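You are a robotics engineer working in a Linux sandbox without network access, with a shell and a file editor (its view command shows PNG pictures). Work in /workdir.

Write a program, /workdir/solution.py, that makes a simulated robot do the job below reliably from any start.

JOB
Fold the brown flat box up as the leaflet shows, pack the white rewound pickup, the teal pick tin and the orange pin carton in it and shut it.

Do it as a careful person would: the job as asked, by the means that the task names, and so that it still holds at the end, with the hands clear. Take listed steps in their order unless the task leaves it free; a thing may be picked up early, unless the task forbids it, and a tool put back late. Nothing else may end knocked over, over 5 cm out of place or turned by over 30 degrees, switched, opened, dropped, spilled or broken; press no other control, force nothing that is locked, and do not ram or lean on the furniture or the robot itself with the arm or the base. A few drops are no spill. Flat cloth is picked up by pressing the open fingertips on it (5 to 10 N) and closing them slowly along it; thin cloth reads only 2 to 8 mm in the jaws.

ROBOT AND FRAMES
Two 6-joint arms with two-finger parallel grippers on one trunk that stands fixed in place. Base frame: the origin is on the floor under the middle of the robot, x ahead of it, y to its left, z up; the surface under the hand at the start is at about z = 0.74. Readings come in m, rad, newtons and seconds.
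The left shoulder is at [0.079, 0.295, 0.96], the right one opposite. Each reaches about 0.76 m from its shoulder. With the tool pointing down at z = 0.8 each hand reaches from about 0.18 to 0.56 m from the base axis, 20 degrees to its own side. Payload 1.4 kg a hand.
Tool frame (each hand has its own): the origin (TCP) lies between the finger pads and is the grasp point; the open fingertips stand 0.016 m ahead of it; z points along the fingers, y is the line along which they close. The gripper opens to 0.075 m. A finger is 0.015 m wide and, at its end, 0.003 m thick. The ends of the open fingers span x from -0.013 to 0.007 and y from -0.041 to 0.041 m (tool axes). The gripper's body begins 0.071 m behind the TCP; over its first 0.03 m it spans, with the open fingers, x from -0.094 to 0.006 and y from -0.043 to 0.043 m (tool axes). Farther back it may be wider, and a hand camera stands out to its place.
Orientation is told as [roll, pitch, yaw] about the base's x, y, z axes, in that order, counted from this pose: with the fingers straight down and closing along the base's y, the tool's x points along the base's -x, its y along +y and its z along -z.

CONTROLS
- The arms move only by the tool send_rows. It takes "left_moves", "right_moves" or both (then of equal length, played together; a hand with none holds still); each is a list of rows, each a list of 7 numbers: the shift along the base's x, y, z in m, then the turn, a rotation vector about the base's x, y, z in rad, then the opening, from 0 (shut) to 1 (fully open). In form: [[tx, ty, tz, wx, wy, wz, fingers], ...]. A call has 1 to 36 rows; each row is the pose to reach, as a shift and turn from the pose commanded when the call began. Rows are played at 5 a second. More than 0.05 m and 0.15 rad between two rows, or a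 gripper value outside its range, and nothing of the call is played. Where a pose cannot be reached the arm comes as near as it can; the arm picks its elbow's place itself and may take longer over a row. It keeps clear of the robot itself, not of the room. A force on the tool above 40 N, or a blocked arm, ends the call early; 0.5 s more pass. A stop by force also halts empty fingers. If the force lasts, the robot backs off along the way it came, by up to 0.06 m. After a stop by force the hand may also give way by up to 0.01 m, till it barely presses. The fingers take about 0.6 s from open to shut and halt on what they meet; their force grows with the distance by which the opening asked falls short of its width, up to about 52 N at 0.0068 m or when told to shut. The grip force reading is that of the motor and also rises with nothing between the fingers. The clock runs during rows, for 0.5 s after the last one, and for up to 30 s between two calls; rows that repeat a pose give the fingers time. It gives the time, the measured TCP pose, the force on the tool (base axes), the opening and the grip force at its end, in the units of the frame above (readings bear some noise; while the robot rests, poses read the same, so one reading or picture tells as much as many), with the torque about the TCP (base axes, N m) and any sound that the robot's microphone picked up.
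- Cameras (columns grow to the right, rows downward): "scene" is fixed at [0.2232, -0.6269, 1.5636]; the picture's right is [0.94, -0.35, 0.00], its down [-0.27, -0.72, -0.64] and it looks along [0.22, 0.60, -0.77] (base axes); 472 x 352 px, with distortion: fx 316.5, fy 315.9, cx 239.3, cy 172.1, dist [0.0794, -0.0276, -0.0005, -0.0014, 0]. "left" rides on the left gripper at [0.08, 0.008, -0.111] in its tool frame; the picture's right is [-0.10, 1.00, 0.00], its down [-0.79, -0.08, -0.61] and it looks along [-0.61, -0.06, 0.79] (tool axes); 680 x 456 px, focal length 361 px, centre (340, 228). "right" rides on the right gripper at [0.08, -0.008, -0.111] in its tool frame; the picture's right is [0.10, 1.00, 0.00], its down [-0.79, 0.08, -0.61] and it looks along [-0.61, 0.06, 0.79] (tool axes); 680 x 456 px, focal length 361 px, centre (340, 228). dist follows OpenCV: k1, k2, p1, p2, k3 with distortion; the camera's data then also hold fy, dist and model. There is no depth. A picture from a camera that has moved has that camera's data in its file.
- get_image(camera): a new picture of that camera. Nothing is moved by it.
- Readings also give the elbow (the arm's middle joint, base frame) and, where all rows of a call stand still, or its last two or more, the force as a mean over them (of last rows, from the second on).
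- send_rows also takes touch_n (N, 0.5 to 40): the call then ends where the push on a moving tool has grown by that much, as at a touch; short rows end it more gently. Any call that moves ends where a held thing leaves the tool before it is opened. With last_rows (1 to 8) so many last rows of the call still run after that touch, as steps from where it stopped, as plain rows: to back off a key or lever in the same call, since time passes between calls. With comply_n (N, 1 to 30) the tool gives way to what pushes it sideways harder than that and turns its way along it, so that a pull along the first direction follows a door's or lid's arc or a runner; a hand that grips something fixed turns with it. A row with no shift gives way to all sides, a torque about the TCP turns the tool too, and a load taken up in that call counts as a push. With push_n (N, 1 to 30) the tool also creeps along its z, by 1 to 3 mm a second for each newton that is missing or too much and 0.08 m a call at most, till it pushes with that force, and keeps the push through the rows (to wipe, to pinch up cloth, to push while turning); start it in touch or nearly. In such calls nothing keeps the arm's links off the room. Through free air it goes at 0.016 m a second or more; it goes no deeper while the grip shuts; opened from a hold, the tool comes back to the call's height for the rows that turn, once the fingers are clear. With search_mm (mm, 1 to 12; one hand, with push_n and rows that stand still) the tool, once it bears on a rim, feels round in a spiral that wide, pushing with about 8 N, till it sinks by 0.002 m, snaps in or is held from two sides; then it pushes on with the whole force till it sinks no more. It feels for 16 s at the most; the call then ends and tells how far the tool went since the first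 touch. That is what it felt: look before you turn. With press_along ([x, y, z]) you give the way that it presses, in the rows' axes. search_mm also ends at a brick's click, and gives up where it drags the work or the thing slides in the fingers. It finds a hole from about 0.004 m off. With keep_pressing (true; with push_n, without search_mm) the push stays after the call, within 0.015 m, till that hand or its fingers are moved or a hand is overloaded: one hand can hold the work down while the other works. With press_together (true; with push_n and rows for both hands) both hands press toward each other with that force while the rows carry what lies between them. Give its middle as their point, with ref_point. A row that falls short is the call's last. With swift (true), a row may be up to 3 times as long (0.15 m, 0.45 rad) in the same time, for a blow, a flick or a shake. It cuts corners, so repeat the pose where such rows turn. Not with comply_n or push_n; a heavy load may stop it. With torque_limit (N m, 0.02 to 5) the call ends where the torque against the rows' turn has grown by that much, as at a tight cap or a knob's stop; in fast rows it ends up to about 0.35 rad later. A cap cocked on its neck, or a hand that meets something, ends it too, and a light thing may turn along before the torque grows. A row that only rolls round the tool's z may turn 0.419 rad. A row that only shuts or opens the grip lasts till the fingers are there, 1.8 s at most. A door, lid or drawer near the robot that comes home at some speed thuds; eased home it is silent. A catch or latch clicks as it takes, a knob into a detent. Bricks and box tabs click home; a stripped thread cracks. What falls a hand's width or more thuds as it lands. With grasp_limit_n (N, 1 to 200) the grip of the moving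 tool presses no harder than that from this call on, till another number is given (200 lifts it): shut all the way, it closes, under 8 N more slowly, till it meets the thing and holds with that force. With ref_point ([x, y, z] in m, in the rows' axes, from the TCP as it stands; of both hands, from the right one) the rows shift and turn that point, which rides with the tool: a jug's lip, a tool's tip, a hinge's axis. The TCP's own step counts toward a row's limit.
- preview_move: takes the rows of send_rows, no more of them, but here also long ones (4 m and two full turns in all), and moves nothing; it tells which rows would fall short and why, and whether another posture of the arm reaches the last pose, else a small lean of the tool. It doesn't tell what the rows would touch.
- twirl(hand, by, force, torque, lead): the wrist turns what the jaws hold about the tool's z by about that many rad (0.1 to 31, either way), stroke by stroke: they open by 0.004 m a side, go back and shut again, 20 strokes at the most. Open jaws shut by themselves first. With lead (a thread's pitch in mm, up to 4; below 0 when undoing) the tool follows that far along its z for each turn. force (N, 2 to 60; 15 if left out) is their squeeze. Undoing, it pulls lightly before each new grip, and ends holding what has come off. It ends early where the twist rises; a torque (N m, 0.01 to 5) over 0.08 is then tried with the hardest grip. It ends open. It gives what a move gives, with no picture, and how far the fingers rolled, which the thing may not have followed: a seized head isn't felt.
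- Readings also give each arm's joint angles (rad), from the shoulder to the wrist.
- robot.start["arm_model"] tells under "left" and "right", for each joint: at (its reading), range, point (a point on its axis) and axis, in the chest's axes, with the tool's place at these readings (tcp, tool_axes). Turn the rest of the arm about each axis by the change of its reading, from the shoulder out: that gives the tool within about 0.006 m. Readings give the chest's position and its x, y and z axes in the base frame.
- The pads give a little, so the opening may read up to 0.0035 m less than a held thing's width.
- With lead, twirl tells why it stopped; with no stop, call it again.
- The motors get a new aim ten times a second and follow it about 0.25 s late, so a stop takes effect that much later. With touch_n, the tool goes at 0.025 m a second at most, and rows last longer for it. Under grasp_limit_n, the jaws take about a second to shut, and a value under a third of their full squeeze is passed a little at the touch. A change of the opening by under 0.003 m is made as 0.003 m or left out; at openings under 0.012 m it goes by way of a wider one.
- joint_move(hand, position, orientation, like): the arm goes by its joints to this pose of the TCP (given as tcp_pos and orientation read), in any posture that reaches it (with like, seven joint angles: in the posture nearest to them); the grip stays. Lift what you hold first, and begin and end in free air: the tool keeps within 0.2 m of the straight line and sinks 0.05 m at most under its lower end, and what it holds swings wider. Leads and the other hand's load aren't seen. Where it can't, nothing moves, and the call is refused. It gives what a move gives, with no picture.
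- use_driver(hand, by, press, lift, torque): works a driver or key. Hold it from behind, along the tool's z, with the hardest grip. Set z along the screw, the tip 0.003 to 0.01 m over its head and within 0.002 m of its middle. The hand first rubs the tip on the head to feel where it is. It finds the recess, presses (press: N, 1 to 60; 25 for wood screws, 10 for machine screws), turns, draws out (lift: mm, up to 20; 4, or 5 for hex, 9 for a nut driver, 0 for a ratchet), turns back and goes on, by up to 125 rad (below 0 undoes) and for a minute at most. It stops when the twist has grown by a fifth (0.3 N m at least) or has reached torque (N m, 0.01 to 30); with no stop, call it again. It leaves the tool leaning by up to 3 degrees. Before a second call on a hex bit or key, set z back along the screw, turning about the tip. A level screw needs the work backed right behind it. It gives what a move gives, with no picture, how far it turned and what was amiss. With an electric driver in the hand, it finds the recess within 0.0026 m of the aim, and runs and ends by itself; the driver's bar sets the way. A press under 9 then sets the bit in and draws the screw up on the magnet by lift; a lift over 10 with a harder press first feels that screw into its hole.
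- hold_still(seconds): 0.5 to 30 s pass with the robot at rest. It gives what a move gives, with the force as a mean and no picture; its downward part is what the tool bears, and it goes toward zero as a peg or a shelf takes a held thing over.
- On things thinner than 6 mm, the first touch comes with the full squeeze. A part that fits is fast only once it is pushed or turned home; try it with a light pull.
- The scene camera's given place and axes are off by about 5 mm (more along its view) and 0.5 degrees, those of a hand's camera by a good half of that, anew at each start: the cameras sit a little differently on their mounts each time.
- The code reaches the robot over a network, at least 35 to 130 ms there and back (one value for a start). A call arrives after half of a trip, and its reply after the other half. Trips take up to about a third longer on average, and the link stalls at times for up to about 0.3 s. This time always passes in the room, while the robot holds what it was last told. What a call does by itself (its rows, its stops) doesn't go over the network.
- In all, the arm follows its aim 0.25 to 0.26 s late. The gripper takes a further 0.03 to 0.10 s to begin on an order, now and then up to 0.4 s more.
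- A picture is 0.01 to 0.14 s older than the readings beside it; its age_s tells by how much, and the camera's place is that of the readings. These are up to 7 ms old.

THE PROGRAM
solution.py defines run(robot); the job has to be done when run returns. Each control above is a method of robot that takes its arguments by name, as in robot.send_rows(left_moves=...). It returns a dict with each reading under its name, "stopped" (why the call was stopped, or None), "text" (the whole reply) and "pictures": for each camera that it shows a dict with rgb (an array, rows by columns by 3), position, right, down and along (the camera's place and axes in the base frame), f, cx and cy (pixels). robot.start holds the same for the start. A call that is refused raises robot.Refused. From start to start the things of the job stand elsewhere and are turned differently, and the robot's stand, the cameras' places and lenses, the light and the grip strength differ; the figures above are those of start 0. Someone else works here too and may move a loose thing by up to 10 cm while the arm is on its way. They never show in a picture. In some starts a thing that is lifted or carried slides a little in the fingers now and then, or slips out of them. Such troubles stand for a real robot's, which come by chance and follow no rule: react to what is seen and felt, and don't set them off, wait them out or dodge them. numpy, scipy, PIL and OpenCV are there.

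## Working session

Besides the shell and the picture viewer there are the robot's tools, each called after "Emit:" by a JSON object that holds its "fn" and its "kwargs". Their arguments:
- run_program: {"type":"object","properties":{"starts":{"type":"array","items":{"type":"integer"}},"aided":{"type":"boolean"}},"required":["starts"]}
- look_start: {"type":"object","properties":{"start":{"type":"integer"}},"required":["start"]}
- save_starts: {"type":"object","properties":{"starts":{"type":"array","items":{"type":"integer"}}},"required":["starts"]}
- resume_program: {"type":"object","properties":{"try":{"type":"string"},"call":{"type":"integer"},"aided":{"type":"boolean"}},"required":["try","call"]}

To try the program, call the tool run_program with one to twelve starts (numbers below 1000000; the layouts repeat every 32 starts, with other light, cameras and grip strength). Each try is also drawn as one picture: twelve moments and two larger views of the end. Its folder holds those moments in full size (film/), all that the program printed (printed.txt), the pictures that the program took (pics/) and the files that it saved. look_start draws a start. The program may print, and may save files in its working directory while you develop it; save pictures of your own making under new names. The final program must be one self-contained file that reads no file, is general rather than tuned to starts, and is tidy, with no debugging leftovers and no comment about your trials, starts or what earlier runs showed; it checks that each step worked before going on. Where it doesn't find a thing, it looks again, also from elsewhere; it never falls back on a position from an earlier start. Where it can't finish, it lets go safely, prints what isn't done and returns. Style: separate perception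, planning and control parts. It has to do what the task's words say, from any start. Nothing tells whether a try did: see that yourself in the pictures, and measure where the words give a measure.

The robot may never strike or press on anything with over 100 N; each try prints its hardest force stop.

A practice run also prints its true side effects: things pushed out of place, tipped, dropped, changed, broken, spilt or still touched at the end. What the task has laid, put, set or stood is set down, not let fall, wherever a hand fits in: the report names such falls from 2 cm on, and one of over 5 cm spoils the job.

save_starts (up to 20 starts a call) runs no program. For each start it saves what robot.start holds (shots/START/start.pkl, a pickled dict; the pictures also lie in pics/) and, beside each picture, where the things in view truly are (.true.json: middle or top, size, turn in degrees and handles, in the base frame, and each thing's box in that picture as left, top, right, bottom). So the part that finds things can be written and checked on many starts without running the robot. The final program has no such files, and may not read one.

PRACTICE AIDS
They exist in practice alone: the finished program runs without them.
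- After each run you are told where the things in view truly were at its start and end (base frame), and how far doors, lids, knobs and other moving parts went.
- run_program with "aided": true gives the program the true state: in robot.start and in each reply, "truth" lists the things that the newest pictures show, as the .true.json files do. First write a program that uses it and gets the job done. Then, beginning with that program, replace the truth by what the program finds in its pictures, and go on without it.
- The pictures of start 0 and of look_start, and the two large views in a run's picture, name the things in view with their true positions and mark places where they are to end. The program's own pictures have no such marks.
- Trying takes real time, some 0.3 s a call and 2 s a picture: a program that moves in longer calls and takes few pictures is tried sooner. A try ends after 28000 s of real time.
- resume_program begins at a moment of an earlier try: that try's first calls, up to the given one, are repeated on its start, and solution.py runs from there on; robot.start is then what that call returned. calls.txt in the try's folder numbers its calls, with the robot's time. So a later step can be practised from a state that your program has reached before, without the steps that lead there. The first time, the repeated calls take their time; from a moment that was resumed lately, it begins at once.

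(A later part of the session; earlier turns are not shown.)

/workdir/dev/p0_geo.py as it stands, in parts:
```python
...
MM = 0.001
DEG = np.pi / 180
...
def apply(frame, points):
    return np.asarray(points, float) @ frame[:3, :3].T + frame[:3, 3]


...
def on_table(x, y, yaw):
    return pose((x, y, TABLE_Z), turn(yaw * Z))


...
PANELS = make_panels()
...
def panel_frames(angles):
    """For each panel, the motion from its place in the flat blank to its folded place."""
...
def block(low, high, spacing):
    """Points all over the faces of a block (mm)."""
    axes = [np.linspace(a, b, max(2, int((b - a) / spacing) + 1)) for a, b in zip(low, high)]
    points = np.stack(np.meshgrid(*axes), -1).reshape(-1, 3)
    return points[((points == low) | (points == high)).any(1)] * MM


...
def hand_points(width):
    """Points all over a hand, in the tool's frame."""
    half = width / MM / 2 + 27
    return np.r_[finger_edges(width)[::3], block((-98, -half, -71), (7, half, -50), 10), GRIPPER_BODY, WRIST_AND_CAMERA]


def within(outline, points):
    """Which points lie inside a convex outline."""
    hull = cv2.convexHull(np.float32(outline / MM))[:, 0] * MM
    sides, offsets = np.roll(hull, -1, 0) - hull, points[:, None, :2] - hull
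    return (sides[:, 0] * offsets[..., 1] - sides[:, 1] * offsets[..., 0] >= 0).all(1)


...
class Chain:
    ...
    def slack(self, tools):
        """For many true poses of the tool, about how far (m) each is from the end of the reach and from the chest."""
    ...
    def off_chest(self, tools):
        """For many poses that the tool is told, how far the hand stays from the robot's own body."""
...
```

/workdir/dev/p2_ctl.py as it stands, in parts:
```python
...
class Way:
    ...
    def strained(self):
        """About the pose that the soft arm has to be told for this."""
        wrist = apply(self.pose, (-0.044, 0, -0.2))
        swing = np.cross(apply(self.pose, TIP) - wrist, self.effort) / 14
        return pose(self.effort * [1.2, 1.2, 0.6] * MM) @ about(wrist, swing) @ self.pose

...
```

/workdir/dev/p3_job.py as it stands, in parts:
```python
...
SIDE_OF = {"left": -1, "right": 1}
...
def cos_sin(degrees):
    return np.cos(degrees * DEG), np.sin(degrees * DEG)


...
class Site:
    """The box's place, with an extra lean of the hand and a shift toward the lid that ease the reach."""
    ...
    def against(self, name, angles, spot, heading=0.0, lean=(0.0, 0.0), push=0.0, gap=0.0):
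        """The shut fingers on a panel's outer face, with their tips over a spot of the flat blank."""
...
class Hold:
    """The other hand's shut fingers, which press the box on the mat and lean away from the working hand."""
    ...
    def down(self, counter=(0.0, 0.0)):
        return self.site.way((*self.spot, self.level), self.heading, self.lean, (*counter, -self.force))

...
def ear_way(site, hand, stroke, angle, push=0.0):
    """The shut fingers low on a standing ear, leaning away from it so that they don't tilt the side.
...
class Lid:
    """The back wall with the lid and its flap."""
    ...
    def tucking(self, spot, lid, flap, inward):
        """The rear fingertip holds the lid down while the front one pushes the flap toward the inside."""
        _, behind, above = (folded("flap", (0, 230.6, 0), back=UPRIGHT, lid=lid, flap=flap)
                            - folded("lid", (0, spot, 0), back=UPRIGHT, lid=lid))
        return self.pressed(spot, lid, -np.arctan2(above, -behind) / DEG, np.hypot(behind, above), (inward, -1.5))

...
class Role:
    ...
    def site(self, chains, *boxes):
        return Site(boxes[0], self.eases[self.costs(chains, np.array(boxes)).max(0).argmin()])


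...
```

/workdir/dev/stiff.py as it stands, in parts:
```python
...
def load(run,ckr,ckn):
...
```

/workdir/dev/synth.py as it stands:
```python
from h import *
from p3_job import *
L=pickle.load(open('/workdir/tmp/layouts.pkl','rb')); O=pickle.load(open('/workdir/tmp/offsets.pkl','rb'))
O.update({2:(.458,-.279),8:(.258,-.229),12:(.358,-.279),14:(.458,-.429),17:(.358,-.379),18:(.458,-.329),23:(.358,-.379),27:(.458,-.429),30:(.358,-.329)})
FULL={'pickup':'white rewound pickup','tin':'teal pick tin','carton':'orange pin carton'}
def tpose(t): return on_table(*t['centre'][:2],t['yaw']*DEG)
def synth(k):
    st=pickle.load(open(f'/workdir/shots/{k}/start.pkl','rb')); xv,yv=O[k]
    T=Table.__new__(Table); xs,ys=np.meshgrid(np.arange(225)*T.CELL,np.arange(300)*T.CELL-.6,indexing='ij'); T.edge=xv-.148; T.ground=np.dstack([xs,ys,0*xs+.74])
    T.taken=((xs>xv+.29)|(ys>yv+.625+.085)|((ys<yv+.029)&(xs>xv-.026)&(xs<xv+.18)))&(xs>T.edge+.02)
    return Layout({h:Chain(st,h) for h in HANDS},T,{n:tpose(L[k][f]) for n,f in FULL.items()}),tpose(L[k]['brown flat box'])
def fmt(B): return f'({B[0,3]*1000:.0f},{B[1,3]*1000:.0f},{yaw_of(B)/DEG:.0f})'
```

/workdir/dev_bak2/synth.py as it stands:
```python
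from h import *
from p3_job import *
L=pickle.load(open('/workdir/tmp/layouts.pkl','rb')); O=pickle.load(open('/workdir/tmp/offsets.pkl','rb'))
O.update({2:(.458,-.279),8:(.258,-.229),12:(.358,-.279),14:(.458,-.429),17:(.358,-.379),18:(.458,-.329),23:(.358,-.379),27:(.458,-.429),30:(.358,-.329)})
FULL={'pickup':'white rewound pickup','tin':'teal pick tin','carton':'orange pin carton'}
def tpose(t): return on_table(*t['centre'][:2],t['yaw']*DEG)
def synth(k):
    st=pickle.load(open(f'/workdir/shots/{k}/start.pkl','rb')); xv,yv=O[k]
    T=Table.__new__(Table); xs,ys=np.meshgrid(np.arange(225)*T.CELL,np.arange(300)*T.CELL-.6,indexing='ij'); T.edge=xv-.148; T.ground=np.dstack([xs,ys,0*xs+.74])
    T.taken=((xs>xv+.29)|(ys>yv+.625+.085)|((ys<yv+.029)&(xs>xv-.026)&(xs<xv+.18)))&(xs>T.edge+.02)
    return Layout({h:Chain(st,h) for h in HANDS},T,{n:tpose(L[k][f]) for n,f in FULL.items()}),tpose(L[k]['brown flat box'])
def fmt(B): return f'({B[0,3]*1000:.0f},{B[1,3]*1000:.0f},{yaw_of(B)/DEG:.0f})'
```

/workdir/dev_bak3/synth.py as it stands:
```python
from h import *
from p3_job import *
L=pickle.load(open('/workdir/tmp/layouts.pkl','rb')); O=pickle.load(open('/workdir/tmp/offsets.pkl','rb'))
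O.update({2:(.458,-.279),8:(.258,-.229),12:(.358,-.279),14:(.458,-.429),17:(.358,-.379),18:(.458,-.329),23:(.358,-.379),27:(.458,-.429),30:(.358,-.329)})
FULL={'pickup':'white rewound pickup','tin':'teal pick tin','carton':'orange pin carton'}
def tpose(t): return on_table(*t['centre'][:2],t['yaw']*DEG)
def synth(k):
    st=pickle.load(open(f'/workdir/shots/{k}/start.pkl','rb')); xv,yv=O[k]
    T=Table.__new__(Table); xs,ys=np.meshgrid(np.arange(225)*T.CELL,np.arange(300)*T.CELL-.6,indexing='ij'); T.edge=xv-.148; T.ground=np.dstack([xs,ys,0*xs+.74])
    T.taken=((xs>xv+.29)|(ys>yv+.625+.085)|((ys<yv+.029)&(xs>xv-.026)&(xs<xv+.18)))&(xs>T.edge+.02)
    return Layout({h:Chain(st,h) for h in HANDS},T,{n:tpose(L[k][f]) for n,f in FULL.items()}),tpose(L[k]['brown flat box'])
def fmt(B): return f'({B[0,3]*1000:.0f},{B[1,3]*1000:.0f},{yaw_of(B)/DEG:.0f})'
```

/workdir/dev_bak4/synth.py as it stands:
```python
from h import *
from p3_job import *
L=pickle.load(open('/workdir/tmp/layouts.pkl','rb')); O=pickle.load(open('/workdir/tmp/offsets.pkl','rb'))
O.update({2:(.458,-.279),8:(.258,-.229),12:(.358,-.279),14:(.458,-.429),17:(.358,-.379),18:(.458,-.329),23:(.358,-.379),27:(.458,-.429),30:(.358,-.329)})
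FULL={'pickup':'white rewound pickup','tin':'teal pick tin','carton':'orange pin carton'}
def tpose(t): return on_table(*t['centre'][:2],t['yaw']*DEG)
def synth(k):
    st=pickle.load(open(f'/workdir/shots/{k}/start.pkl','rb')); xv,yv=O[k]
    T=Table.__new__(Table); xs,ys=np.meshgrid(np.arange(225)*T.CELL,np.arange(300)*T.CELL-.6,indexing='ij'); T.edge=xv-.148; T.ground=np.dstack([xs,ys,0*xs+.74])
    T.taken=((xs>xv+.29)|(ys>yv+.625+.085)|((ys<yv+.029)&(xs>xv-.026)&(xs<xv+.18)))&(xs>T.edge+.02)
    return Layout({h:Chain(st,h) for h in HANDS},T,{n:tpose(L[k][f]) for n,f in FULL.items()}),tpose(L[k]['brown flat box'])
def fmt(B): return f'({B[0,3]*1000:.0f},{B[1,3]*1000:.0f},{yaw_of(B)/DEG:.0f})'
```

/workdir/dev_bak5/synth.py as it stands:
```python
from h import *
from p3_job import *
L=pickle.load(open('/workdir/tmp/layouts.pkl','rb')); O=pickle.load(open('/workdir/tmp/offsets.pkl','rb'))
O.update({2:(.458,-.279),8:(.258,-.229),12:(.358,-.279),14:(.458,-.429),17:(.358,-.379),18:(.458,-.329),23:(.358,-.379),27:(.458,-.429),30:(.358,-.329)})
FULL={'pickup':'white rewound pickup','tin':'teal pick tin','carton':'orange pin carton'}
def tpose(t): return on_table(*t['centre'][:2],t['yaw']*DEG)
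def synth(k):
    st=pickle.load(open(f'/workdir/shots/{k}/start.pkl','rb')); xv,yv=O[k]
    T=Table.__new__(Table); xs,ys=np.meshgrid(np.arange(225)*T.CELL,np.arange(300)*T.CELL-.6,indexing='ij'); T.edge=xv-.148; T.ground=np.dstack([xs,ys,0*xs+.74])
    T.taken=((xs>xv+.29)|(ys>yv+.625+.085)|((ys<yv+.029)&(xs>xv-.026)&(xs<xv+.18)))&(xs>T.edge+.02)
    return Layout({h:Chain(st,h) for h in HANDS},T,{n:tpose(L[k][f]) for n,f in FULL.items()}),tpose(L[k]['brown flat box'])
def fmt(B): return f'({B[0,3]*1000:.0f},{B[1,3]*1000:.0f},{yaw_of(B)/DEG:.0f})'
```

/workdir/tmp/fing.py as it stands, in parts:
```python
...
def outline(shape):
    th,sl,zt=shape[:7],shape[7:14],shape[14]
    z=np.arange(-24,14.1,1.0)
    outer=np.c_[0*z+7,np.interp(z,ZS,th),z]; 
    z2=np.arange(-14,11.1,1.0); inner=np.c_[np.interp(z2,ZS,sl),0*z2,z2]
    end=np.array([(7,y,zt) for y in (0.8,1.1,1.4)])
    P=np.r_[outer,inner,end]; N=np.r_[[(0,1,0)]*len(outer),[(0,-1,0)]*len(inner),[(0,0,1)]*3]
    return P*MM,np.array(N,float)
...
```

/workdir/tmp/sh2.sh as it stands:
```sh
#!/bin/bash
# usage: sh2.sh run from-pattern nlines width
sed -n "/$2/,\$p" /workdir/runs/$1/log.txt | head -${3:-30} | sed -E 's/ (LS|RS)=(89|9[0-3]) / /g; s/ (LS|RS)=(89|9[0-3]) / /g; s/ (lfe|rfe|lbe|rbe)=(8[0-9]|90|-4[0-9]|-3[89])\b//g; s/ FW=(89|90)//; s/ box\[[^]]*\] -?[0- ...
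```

```bash
cd /workdir; cat > tmp/ear2.py <<'E'
import sys; sys.path.insert(0,'/workdir/dev')
from synth import *
lay,B=synth(20); ch=lay.chains['left']
def ear(site,hand,angle,slope,al,head,push=1.4):
    side=SIDE_OF[hand]; c,s=cos_sin(max(angle,0))
    lean=(side*(slope*c+al*s),-slope*s+al*c)
    return site.against(f"{hand} front ear",{f"{hand} side":88,f"{hand} front ear":angle},(side*108,-92),side*head,lean,push)
A=(2,12,24,40,54,70,90,110,130,148)
S=lambda a:np.interp(a,[2,20,50,90],[35,30,18,14])
for place in ((.35,.1,-84),(.352,.06,-90),(.33,.06,-90),(.303,.04,-100)):
    b=on_table(place[0],place[1],place[2]*DEG); print(place,'  '.join(f'{a:3d}' for a in A))
    for name,sl,al in (('now',S,lambda a:np.interp(a,[2,24,60,110],[0,14,14,0])),('al0',S,lambda a:0),('al14',S,lambda a:14),('al21',S,lambda a:21),('al30',S,lambda a:30),('al-10',S,lambda a:-10),
                       ('s14 al14',lambda a:min(S(a),np.interp(a,[2,50],[35,14])),lambda a:14)):
        P=np.array([ear(Site(np.eye(4)),'left',a,sl(a),al(a),min(180-a,130)).strained() for a in A])
        print(f'{name:>20}','  '.join(f'{v*1000:3.0f}' for v in ch.slack(b@P)),'|',' '.join(f'{v*1000:3.0f}' for v in ch.off_chest(b@P)))
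    P=np.array([ear_way(Site(np.eye(4)),'left','front first',a,1.4).strained() for a in (-54,-20,10,40,72)]); print('   first',(ch.slack(b@P)*1000).round(),(ch.off_chest(b@P)*1000).round())
E
OMP_NUM_THREADS=1 python3 tmp/ear2.py
```

```text
(0.35, 0.1, -84)   2   12   24   40   54   70   90  110  130  148
                 now  -5   -2    5    5   12   25   51   56   52   53 |  -5  -2   5   5  12  25  51  56  52  53
                 al0  -5  -13  -16  -12   -0   21   52   56   52   53 |  -5 -13 -16 -12  -0  21  52  56  52  53
                al14  -4   11    5    5   12   27   50   36   24   19 |  20  11   5   5  12  27  50  36  24  19
                al21 -17    1   16   14   18   30   49   27   11    4 |  32  23  16  14  18  30  49  27  11   4
                al30 -33  -21   -1   24   25   33   47   21   -0  -10 |  47  38  29  24  25  33  47  21  -0 -10
               al-10 -23  -29  -31  -23   -8   17   54   70   72   77 | -23 -29 -31 -23  -8  17  54  70  72  77
            s14 al14  -4   12    8   10   17   30   50   36   24   19 |  20  12   8  10  17  30  50  36  24  19
   first [11.  6.  5.  8. -5.] [11.  6.  5.  8. -5.]
(0.352, 0.06, -90)   2   12   24   40   54   70   90  110  130  148
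                 now   9   11   17   14   20   31   55   68   63   62 |   9  11  17  14  20  31  55  68  63  62
                 al0   9   -0   -6   -4    5   25   55   68   63   62 |   9  -0  -6  -4   5  25  55  68  63  62
                al14  -0   19   17   14   20   33   55   52   37   31 |  34  24  17  14  20  33  55  52  37  31
                al21 -13    4   25   24   27   37   55   46   26   16 |  46  36  28  24  27  37  55  46  26  16
                al30 -29  -17    2   26   36   42   55   41   17    4 |  62  52  42  36  36  42  55  41  17   4
               al-10  -9  -17  -22  -17   -4   20   56   80   81   85 |  -9 -17 -22 -17  -4  20  56  80  81  85
            s14 al14  -0   21   19   19   25   36   55   52   37   31 |  34  25  19  19  25  36  55  52  37  31
   first [22. 12.  8. 10. -4.] [22. 12.  8. 10. -4.]
(0.33, 0.06, -90)   2   12   24   40   54   70   90  110  130  148
                 now -12  -10   -4   -6   -1   10   34   50   44   44 | -12 -10  -4  -6  -1  10  34  50  44  44
                 al0 -12  -21  -27  -26  -16    3   34   50   44   44 | -12 -21 -27 -26 -16   3  34  50  44  44
                al14   6    3   -4   -6   -1   12   34   31   17   11 |  13   3  -4  -6  -1  12  34  31  17  11
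                al21  -8   10    7    3    6   16   34   24    5   -4 |  25  15   7   3   6  16  34  24   5  -4
                al30 -26  -12    8   15   14   21   33   19   -5  -18 |  40  30  21  15  14  21  33  19  -5 -18
               al-10 -30  -39  -43  -38  -26   -2   34   62   63   67 | -30 -39 -43 -38 -26  -2  34  62  63  67
            s14 al14   6    4   -2   -2    4   15   34   31   17   11 |  13   4  -2  -2   4  15  34  31  17  11
   first [ 10.   5.   5.   5. -10.] [ 10.   5.   5.   5. -10.]
(0.303, 0.04, -100)   2   12   24   40   54   70   90  110  130  148
                 now -16  -15  -11  -17  -14   -7   12   39   39   36 | -16 -15 -11 -17 -14  -7  12  39  39  36
                 al0 -16  -27  -35  -38  -32  -17   10   39   39   36 | -16 -27 -35 -38 -32 -17  10  39  39  36
                al14 -21   -2  -11  -17  -14   -4   15   32   15    6 |   9  -2 -11 -17 -14  -4  15  32  15   6
                al21 -33  -17    0   -6   -6    2   17   27    5   -9 |  21  11   0  -6  -6   2  17  27   5  -9
                al30 -46  -36  -19    7    5    9   19   25   -3  -21 |  36  26  15   7   5   9  19  25  -3 -21
               al-10 -34  -45  -53  -54  -45  -26    7   42   54   57 | -34 -45 -53 -54 -45 -26   7  42  54  57
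            s14 al14 -21   -1  -10  -13  -10   -1   15   32   15    6 |   9  -1 -10 -13 -10  -1  15  32  15   6
   first [ 13.   6.   5.   5. -10.] [ 13.   6.   5.   5. -10.]
```

```bash
cd /workdir; grep -h "front first" runs/084_start{44,47,48,49,51,52,53,54,56,57,58,40}/log.txt | sed -E 's/ box\[[^]]*\] -?[0-9]+ t[0-9]//; s/ (top|BW|FW|flap|lw|rw|IW|lid|lbe|rbe)=-?[0-9]+//g; s/, /,/g' | cut -c1-130 | head -26; tmp/sh2.sh 084_start40 '^box' 12 200; grep -E "carry|^ears" runs/084_start40/log.txt | head
```

```text
[70] 196s front first: LS=93 RS=92 lfe=58 |l tip[-64.3,-77.0,15.0] P[2.3,1.9,-4.2] w0
[90] 269s front first: RS=93 lfe=85 rfe=58 |r tip[65.8,-76.5,14.0] P[-0.5,0.8,0.6] w0
[98] 252s front first: LS=92 RS=92 lfe=58 |l tip[-64.1,-75.3,15.3] P[1.5,1.8,-3.8] w0
[118] 326s front first: LS=92 RS=93 rfe=57 |r tip[67.9,-78.1,13.8] P[-2.3,2.4,-3.1] w0
[62] 163s front first: LS=93 RS=92 lfe=56 |l tip[-68.2,-77.8,12.8] P[1.9,1.4,-0.3] w0
[82] 234s front first: LS=92 RS=93 rfe=57 |r tip[68.2,-77.0,13.3] P[-2.0,2.2,-2.5] w0
[115] 290s front first: LS=93 RS=91 lfe=58 |l tip[-65.7,-76.6,14.4] P[1.4,1.6,-2.1] w0
[143] 380s front first: LS=90 RS=93 rfe=57 |r tip[65.6,-75.3,13.5] P[-0.6,0.5,1.4] w0
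[62] 171s front first: LS=93 RS=92 lfe=56 |l tip[-67.9,-77.6,13.5] P[1.4,1.3,-1.0] w0
[82] 244s front first: RS=93 lfe=86 rfe=57 |r tip[67.2,-77.9,13.3] P[-1.6,1.5,-0.5] w0
[70] 184s front first: LS=95 RS=89 lfe=47 |l tip[-69.7,-81.0,12.8] P[1.8,0.8,0.7] w0
[71] 190s front first: LS=92 RS=91 lfe=58 |l tip[-64.2,-75.0,14.7] P[1.3,0.9,-0.5] w0
[91] 266s front first: RS=93 lfe=85 rfe=57 |r tip[64.6,-74.7,14.4] P[-0.8,1.0,-0.4] w0
[70] 183s front first: LS=93 RS=90 lfe=56 |l tip[-66.9,-76.8,12.7] P[1.1,1.6,-0.1] w0
[90] 256s front first: LS=92 RS=93 rfe=57 |r tip[66.5,-76.4,14.0] P[-1.9,1.9,-2.4] w0
[70] 188s front first: LS=94 RS=91 lfe=47 |l tip[-68.0,-80.3,13.6] P[2.1,1.4,-2.3] w0
[169] 511s front first: LS=92 RS=93 rfe=44 |r tip[70.4,-79.4,12.0] P[-1.7,1.2,-0.0] w0
[70] 182s front first: LS=93 RS=91 lfe=57 |l tip[-66.3,-77.0,14.4] P[2.3,2.2,-3.8] w0
[90] 254s front first: RS=94 lfe=85 rfe=54 |r tip[70.3,-78.7,11.5] P[-2.1,1.3,0.4] w0
[71] 194s front first: LS=93 RS=92 lfe=57 |l tip[-64.2,-75.4,13.4] P[0.7,0.9,1.5] w0
[91] 272s front first: RS=92 lfe=86 rfe=59 |r tip[66.2,-75.1,15.4] P[-1.2,1.1,-1.7] w0
[82] 221s front first: LS=94 RS=91 lfe=44 |l tip[-68.7,-81.9,13.0] P[1.1,1.1,1.2] w0
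[93] 251s front first: LS=95 RS=91 lfe=46 |l tip[-69.3,-80.9,12.3] P[-0.4,0.7,3.7] w0
[112] 298s front first: LS=95 RS=91 lfe=46 |l tip[-69.8,-80.4,12.3] P[2.1,1.7,-2.1] w0
[131] 347s front first: LS=95 RS=90 lfe=46 |l tip[-69.5,-80.8,12.4] P[1.4,1.0,1.4] w0
[150] 395s front first: LS=95 RS=90 lfe=47 |l tip[-68.9,-80.7,14.2] P[3.3,1.7,-5.6] w0
box [239.2 138.1] -123.8917806395663
items {'pickup': array([393.,321.]),'tin': array([ 329.,-117.]),'carton': array([ 229.,-108.])} 0.152
  [30] fit side l n154 s0.96 d[2.9,-0.7,-0.1] -0.2 
side left 0
  eases side [([0.0,0.0,0.0],np.float64(0.0)),([-10.0,22.0,25.0],np.float64(3.4)),([0.0,0.0,0.0],np.float64(0.0))]
[32] 68s touch:  |l [-147.6,1.1,-0.1] P[-0.1,-0.4,-7.7] w0
[33] 70s push:  |l [-140.7,-2.6,-0.4] P[14.9,0.9,-1.5] w0
[34] 71s eased:  |l [-141.2,-2.6,0.0] P[15.1,0.8,2.3] w0
[35] 72s eased:  |l [-141.9,-0.0,0.7] P[15.3,0.2,2.6] w0
[36] 73s eased:  |l [-141.8,0.0,0.9] P[15.4,0.2,5.2] w0
[37] 76s bite:  |l [-141.1,-2.6,-0.4] P[14.8,0.9,-0.3] w0
[38] 79s caught 41 34: LS=34 |l [-134.8,-0.2,24.6] P[12.8,0.7,2.9] w0
carry left [293.  136.5] -93.0
carry left [300.   36.9] -100.0
ears left 0
ears: the left hand is out of reach at [0.2 0.2 0.8]
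ears left 1
ears: the left hand is out of reach at [0.2 0.2 0.8]
carry left [300.   33.5] -100.0
ears left 2
ears: the left hand is out of reach at [0.2 0.2 0.8]
carry left [300.   32.6] -100.0
```

```bash
cd /workdir; sed -n '/^PANELS/,/^def panel_frames/p' dev/p0_geo.py | head -70; cat > tmp/hold_clear.py <<'E'
import sys; sys.path.insert(0,'/workdir/dev')
from synth import *
S=Site(np.eye(4))
def pts(ang,names):
    fr=panel_frames({k:v*DEG for k,v in ang.items()}); out={}
    for n in names:
        p=PANELS[n]; low,high=p.outline.min(0)/MM,p.outline.max(0)/MM
        g=block((*low,0),(*high,3),1.5); m=p.outline.mean(0)
        out[n]=apply(fr[n],g[within(m+1.001*(p.outline-m),g)])
    return out
h=Hold(S,'right','shut'); P=apply(h.down().pose,hand_points(0.0)); tree=cKDTree(P)
for bw,lid,flap in ((91,56,62),(84,68,90),(84,73,92),(85,77,92),(85,77,112),(86,81,92),(86,81,112),(86,85,110),(86,86,91),(90,86,88),(90,94,86)):
    o=pts({'back':bw,'lid':lid,'flap':flap,'left wing':98,'right wing':98},['lid','flap','right wing'])
    print(bw,lid,flap,{n:round(tree.query(v)[0].min()*1000,1) for n,v in o.items()})
lid=Lid(S,'left')
for a in (56,64,72,76):
    w=lid.tucking(160,a,118,0); Q=apply(w.pose,hand_points(w.width)); print(a,round(w.width*1000),round(tree.query(Q)[0].min()*1000))
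E
OMP_NUM_THREADS=1 python3 tmp/hold_clear.py; cat runs/084_start51/cks.txt | tr '\n' ';'; cat runs/084_start47/cks.txt | tr '\n' ';'
```

```text
PANELS = make_panels()
SLOTS = [np.array([(s * 35, -52.5), (s * 72, -52.5), (s * 72, -47.1), (s * 35, -47.1)]) * MM for s in (1, -1)]


def panel_frames(angles):
91 56 62 {'lid': np.float64(20.8), 'flap': np.float64(18.3), 'right wing': np.float64(14.3)}
84 68 90 {'lid': np.float64(20.8), 'flap': np.float64(9.4), 'right wing': np.float64(14.2)}
84 73 92 {'lid': np.float64(16.7), 'flap': np.float64(4.4), 'right wing': np.float64(12.7)}
85 77 92 {'lid': np.float64(13.1), 'flap': np.float64(4.2), 'right wing': np.float64(11.1)}
85 77 112 {'lid': np.float64(13.1), 'flap': np.float64(11.1), 'right wing': np.float64(11.1)}
86 81 92 {'lid': np.float64(10.1), 'flap': np.float64(4.8), 'right wing': np.float64(8.9)}
86 81 112 {'lid': np.float64(10.1), 'flap': np.float64(8.1), 'right wing': np.float64(8.9)}
86 85 110 {'lid': np.float64(8.6), 'flap': np.float64(4.9), 'right wing': np.float64(6.9)}
86 86 91 {'lid': np.float64(7.9), 'flap': np.float64(3.7), 'right wing': np.float64(6.7)}
90 86 88 {'lid': np.float64(1.7), 'flap': np.float64(1.7), 'right wing': np.float64(2.3)}
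90 94 86 {'lid': np.float64(4.9), 'flap': np.float64(6.1), 'right wing': np.float64(9.1)}
56 41 34
64 41 34
72 41 42
76 41 44
s0 27;side10_0 30;side9_0 45;ears8_0 60;ears7_0 80;catch6_0 100;roll5_0 114;r130 118;wing4_0 133;wing3_0 156;back2_0 171;carton_0 191;tin_0 207;pickup_0 220;shut1_0 236;over 240;back2_1 268;back2_2 299;back2_3 330;back2_4 353;back2_5 371;back2_6 402;s0 27;side10_0 30;side10_1 43;side9_0 66;side9_1 80;ears8_0 96;ears7_0 116;catch6_0 136;catch6_1 149;roll5_0 163;r130 167;wing4_0 181;wing4_1 194;wing3_0 209;back2_0 225;carton_0 245;tin_0 261;pickup_0 274;shut1_0 290;over 294;back2_1 323;back2_2 354;back2_3 385;back2_4 411;back2_5 429;back2_6 455;
```

```bash
cd /workdir; sed -n '/^def make_panels/,/^PANELS/p' dev/p0_geo.py; ls runs/084_start51/film | head -20
```

```text
def make_panels():
    def both_halves(half):
        return half + [(-x, y) for x, y in half[::-1]]

    panels = {
        "floor": Panel(None, (0, 0), X, both_halves([(96.5, -56.6), (96.5, 56.6)]), (0, 1, 2, 3)),
        "front": Panel("floor", (0, -56.6), -X, both_halves([(98, -99.7), (98, -56.6)]), (1, 3)),
        "top": Panel("front", (0, -99.7), -X, both_halves([(94, -106.5), (94.3, -99.7)]), (1, 3)),
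        "inner": Panel("top", (0, -106.5), -X, both_halves(
            [(36, -147.7), (38, -150.7), (69, -150.7), (71, -147.7), (91, -147.7), (94, -106.5)]), (5,)),
        "back": Panel("floor", (0, 56.6), X, both_halves([(96.5, 56.6), (96.5, 99.8)]), (1, 3)),
        "lid": Panel("back", (0, 99.8), X, both_halves([(92, 99.8), (92, 202.6)]), (0, 1, 2, 3)),
        "flap": Panel("lid", (0, 202.6), X, both_halves([(88, 202.6), (76, 238.2)]), (3,)),
    }
    for name, s in (("right", 1), ("left", -1)):
        def sided(outline, s=s):
            return [(s * x, y) for x, y in outline]

        panels[name + " side"] = Panel("floor", (s * 96.5, 0), -s * Y, sided(
            [(96.5, -53), (139.9, -53), (139.9, 53), (96.5, 53)]), (0, 2, 3))
        panels[name + " front ear"] = Panel(name + " side", (0, -53), -X, sided(
            [(100, -53), (100, -109.1), (128.1, -109.1), (138, -89.4), (138, -53)]), (4,))
        panels[name + " back ear"] = Panel(name + " side", (0, 53), X, sided(
            [(99.6, 53), (99.6, 104.1), (128.1, 104.1), (138, 84.1), (138, 53)]), (4,))
        panels[name + " wing"] = Panel("lid", (s * 92, 0), -s * Y, sided(
            [(92, 107.9), (100.5, 109.6), (109.7, 116.1), (119.1, 129.2), (127.5, 145.4), (127.5, 183.1),
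             (92, 196.8)]), (6,))
    return panels


PANELS = make_panels()
00_0s.png
01_43s.png
02_95s.png
03_143s.png
04_217s.png
05_305s.png
06_379s.png
07_538s.png
08_765s.png
09_947s.png
10_1110s.png
11_1252s.png
```

```bash
cd /workdir; cat > tmp/lg1.py <<'E'
import sys,pickle; import numpy as np
np.set_printoptions(precision=1,suppress=True,linewidth=200)
log=pickle.load(open('runs/084_start47/log.pkl','rb'))
told=None
for i in range(298,312):
    n,k,o=log[i]
    if n=='get_image': continue
    last=np.array(k['left_moves'][-1][:3])*1000 if 'left_moves' in k else None
    read=np.array(o['left_tcp_pos'])*1000
    if told is not None and last is not None: told=told+last
    if o['stopped']: told=read; print(o['text'][:600])
    print(i,n,len(k.get('left_moves',[])),last,read,None if told is None else read-told,o['left_force'],o['stopped'])
E
python3 tmp/lg1.py; grep -l joint_move runs/*/calls.txt | tail -5
```

```text
298 send_rows 2 [-10.3   0.9 -14.6] [365.4  91.4 815.6] None [2.2, -1.7, 1.2] None
299 send_rows 1 [-5.1  0.7 -7.5] [363.4  90.6 810.8] None [-1.8, 0.7, 9.9] None
300 send_rows 1 [-4.4  0.7 -7.8] [361.8  90.7 807. ] None [-8.6, 4.0, 25.3] None
time: 809.4
left_tcp_pos: [0.3673, 0.0863, 0.8074]
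left_orientation: [0.509, -0.328, -1.731]
left_force: [0.4, -0.9, 0.9]
left_wrist_torque: [-0.03, -0.07, 0.05]
left_width: 0.0406
left_gripper_force: 0.9
left_joint angles: [0.71, 0.293, 0.0, 2.389, -0.138, 1.587, -0.941]
left_elbow: [0.1332, 0.237, 1.2128]
right_tcp_pos: [0.3424, -0.0754, 0.8498]
right_orientation: [0.484, 0.368, -0.82]
right_force: [-0.2, -0.1, -0.2]
right_wrist_torque: [0.0, 0.01, -0.04]
right_width: 0.0
right_gripper_force: 35.6
right_joint angles: [0.342, 0.298, 0.0, 2.262, 0.234, 1.073, 1.344]
right_elbow: [0.1519, -0.26
301 send_rows 1 [-3.6  0.7 -8. ] [367.3  86.3 807.4] [0. 0. 0.] [0.4, -0.9, 0.9] stopped in row 1 (left hand): the force on the tool passed its limit at 44 N (the readings are from after the stop); the commanded pose is now the measured one
302 send_rows 1 [-0.  0.  0.] [367.2  86.2 807.3] [-0.1 -0.1 -0.1] [-0.1, -0.9, 1.8] None
303 send_rows 3 [-0.  0. -0.] [365.2  87.6 805.5] [-2.1  1.3 -1.9] [-1.9, 0.1, 2.1] None
304 send_rows 6 [-12.2   8.9  67.1] [346.6  99.3 867.5] [-8.5  4.1 -7. ] [0.8, 0.7, -2.0] None
305 send_rows 0 None [346.7  99.2 867.5] [-8.4  4.  -7. ] [0.7, 0.5, -1.4] None
306 send_rows 15 [  0.6 164.8   5.5] [347.8 264.3 873.4] [-7.9  4.3 -6.6] [-3.5, 0.3, -0.4] None
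307 send_rows 0 None [347.9 264.4 873.5] [-7.8  4.4 -6.5] [-1.4, -0.8, -0.3] None
308 send_rows 15 [ 23.6 -68.3  44.9] [370.7 194.8 917.9] [-8.7  3.1 -7. ] [-0.1, 0.4, -1.1] None
310 send_rows 0 None [370.8 194.7 918.1] [-8.6  3.  -6.8] [-0.3, 1.2, -0.4] None
311 send_rows 2 [19.5 -2.9  0. ] [390.4 192.6 919.2] [-8.4  3.7 -5.7] [-2.5, 1.4, -0.1] None
runs/078_start40/calls.txt
runs/081_start43/calls.txt
runs/081_start49/calls.txt
runs/081_start52/calls.txt
runs/081_start56/calls.txt
```

```bash
cd /workdir; cat > tmp/lg2.py <<'E'
import sys,pickle; import numpy as np
np.set_printoptions(precision=1,suppress=True,linewidth=200)
for run in ('078_start40','081_start43','081_start49','081_start52'):
  log=pickle.load(open(f'runs/{run}/log.pkl','rb'))
  J=[i for i,(n,k,o) in enumerate(log) if n=='joint_move']
  for j in J[:2]:
    h=log[j][1]['hand']; told=np.array(log[j][1]['position'])*1000; res=[]
    print(run,j,h,[l for l in log[j][2]['text'].splitlines() if ':' not in l or 'command' in l or 'joint_' in l][:3], log[j][2]['time']-log[j-1][2]['time'])
    for i in range(j,j+12):
        n,k,o=log[i]
        if n=='get_image': continue
        if o['stopped'] or (n=='joint_move' and i>j and k['hand']==h): break
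        if h+'_moves' in k: told=told+np.array(k[h+'_moves'][-1][:3])*1000
        res.append((np.array(o[h+'_tcp_pos'])*1000-told).round(1).tolist())
    print('   ',res[:7])
  h='left'; told=np.array(log[0][2][h+'_tcp_pos'])*1000; res=[]
  for i in range(1,14):
        n,k,o=log[i]
        if n=='get_image': continue
        if h+'_moves' in k: told=told+np.array(k[h+'_moves'][-1][:3])*1000
        res.append((np.array(o[h+'_tcp_pos'])*1000-told).round(1).tolist())
  print('  start',res[:7])
E
python3 tmp/lg2.py
```

```text
078_start40 38 left [] 0.9000000000000057
    [[0.3, 0.4, 0.0], [0.3, 0.4, 0.0], [0.3, 0.4, 0.0], [0.0, -0.2, 1.3], [-1.5, -0.9, 1.4], [-1.2, -1.2, 5.1], [-1.2, -1.2, 5.1]]
078_start40 39 right [] 0.7999999999999972
    [[0.0, 0.0, 0.1], [-0.6, -1.3, -0.9], [-0.3, -1.3, -0.9], [-0.8, 0.5, -0.2], [1.4, 37.4, 35.2], [1.4, 37.4, 35.2], [1.4, 37.4, 35.2]]
  start [[-1.2, 1.0, 0.1], [-1.6, 0.7, 2.3], [-1.2, 0.2, -1.1], [-1.1, -0.0, 0.5], [0.0, -1.4, -0.4], [-0.1, -0.0, -0.2], [-0.3, -1.4, -0.4]]
081_start43 134 left [] 0.9000000000000341
    [[0.0, -0.3, 0.0], [0.7, 0.4, 0.3], [0.7, 0.5, 0.3], [1.0, 2.0, 0.4], [3.3, -18.0, 18.1], [1.1, -10.5, 16.3], [1.1, -10.4, 16.3]]
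  start [[0.4, 3.2, 1.2], [-1.8, 0.9, -1.4], [-1.8, -0.4, -0.7], [-0.4, 1.5, 0.2], [0.1, -0.1, -1.3], [-0.6, -0.7, -0.1], [-0.5, 2.0, -0.6]]
081_start49 254 left [] 0.7999999999999545
    [[-0.5, 0.2, -0.2], [-0.6, 0.2, -0.2], [0.3, 0.7, 1.2], [0.4, 0.6, 1.3], [-1.5, 0.2, 0.4], [0.0, 0.8, -0.3], [-0.4, -0.6, 16.3]]
081_start49 267 left [] 0.7999999999999545
    [[-0.3, 0.4, -0.1], [-0.3, 0.3, -0.2], [0.3, -0.3, -1.9], [0.3, -0.2, -1.9], [-0.3, 0.3, -0.3], [-0.3, -0.1, 0.9], [-0.5, -0.0, 15.8]]
  start [[1.2, -0.6, 2.6], [-1.0, -0.6, 1.9], [-0.3, -0.3, -0.6], [-1.6, -0.1, 0.7], [-1.0, -0.4, -1.8], [-0.7, -0.3, 1.6], [0.1, 1.1, -1.0]]
081_start52 88 left [] 0.6999999999999886
    [[0.0, -0.2, 0.1], [0.0, -0.2, 0.0], [-0.7, -0.3, -0.6], [-0.4, 1.2, -0.6], [-7.1, 6.1, -3.8], [-0.6, -0.3, -0.0], [-28.8, 49.6, -0.8]]
081_start52 101 left [] 0.7999999999999545
    [[0.1, 0.1, 0.2], [0.0, 0.1, 0.1], [-1.0, -0.0, 0.0], [0.3, 0.9, 0.1], [-7.1, 5.7, -2.1], [0.8, 2.0, -0.8], [-29.5, 50.5, -1.6]]
  start [[0.9, -0.1, -0.1], [-1.2, 1.0, -0.5], [-0.3, 0.2, -0.4], [-0.1, 1.0, -0.3], [0.4, -1.6, -1.4], [0.1, 0.4, -0.9], [0.6, 0.4, -0.9]]
```

```bash
cd /workdir; tmp/sh2.sh 084_start51 '692s shut' 48 150 | grep -v eases | sed -E 's/ (top|IW|lw|rw|rbe|lbe|lfe|FW)=[0-9/]+//g'
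```

```text
[251] 692s shut: BW=80 lid=63 flap=14 |l [-12.2,-34.2,117.3] P[-0.1,-0.6,1.3] w62
  [254] fit shut l n204 s0.98 d[5.4,22.3,-0.1] -4.1 BW?=52/80 lid?=52/53 flap=62/17
shut: not yet as it should be: back,lid
  [257] fit shut l n216 s0.96 d[-0.2,-0.7,-1.1] 0.0 BW?=52/80 lid?=53/53 flap=43/17
carry left [434.   48.5] -80.0
  [260] fit side l n184 s0.97 d[1.0,0.3,-0.8] -0.2 BW=51/80 flap=45/17
[262] 741s gripped: BW=14 lid=50 flap=63 |l [-95.8,8.0,21.1] P[-0.2,-0.6,2.2] w2
[263] 744s drawn: BW=14 lid=50 flap=63 |l [-111.9,-23.9,21.5] P[0.1,-0.3,0.8] w2
  [268] fit back l n262 s0.97 d[0.1,0.3,0.8] -0.3 BW?=12/14 lid?=52/50 flap?=59/63
back left 1
[269] 765s held: BW=14 flap=63 |r [85.4,-49.2,41.2] P[3.3,-1.0,-10.8] w0
[270] 770s flat: flap=60 |l [-32.0,185.1,-0.9] P[1.2,2.4,-7.2] w0
[274] 782s let go: BW=8 lid=11 flap=60 |l [-53.9,127.8,121.0] P[0.5,-0.0,-0.1] w0
  [276] fit back l n248 s0.99 d[-0.2,-0.5,-0.5] -0.1
[281] 800s wing held: BW=8 lid=11 flap=60 |l [-90.3,162.6,32.4] P[1.0,1.6,-2.6] w3
[282] 804s up: lid=6 flap=40 box[434,38,743] -81 t1 |l [-90.9,24.9,109.7] P[1.7,-12.5,0.5] w3
[285] 813s let go: lid=24 flap=48 |l [-78.4,54.0,146.3] P[0.2,0.2,0.0] w30
  [287] fit back l n217 s0.94 d[2.3,3.8,-1.0] -1.1 BW?=46/48 flap=66/48
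[289] 827s pinched: BW=24 lid=28 flap=56 |l [-42.1,159.1,115.3] P[-1.4,-1.9,2.3] w0
[290] 831s peak: BW=13 lid=26 flap=95 |l [-40.1,169.8,101.7] P[-0.2,-0.4,-1.7] w0
[292] 838s flap: BW=23 lid=25 flap=63 |l [-79.8,134.0,156.0] P[-0.1,-0.7,0.7] w20
  [296] fit back l n225 s0.90 d[-0.1,0.0,-0.3] 0.2 BW?=21/23 lid?=27/25 flap?=63/63
back: not yet as it should be: back
  [299] fit back l n231 s0.92 d[-0.3,0.2,0.1] -0.1 BW?=20/23 lid?=29/25 flap?=62/63
back left 2
[304] 872s wing held: BW=14 lid=20 flap=62 |l [-91.2,153.9,53.1] P[0.4,-0.7,0.8] w3
[305] 876s up: lid=6 flap=37 |l [-92.5,25.3,110.8] P[1.9,-12.2,0.4] w3
[308] 884s let go: lid=26 flap=48 |l [-78.7,52.9,147.6] P[-0.2,0.8,-0.7] w30
  [310] fit back l n219 s0.98 d[1.5,4.9,1.4] -0.7 BW?=47/46 flap=68/48
[312] 898s pinched: BW=24 lid=32 flap=56 |l [-43.0,160.1,117.8] P[2.7,0.6,-3.0] w0
[313] 902s peak: BW=11 lid=29 flap=92 |l [-39.1,168.6,102.2] P[-0.1,0.0,-1.6] w0
[315] 909s flap: BW=20 lid=28 flap=63 |l [-81.7,134.1,156.8] P[-0.4,-0.3,0.1] w20
  [319] fit back l n224 s0.93 d[0.3,-2.1,-0.3] 0.0 BW?=19/20 lid?=29/28 flap?=63/63
back: not yet as it should be: back
carry left [386.  26.] -94.0
  [322] fit side l n183 s0.90 d[0.1,0.6,-0.4] 0.2
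[324] 942s gripped: BW=20 lid=27 |l [-95.6,6.4,23.4] P[0.2,0.0,-0.7] w2
[325] 944s drawn: BW=20 lid=27 |l [-80.5,-29.9,23.5] P[0.0,-0.1,-0.7] w2
  [330] fit back r n235 s1.00 d[-1.7,2.7,-1.1] 1.1 BW?=16/20 lid?=31/27 flap?=62/63
back right 3
[335] 969s wing held: BW=11 lid=19 flap=62 |r [91.3,156.6,49.0] P[-0.8,0.6,-1.7] w3
[336] 973s up: lid=8 flap=32 |r [92.2,24.1,110.0] P[-1.3,-10.8,0.6] w3
[339] 982s let go: lid=27 flap=48 |r [79.3,50.4,145.5] P[0.6,-1.7,1.9] w30
  [341] fit back r n181 s0.98 d[-0.9,1.2,-1.0] 0.8 BW?=45/46 flap=65/48
```

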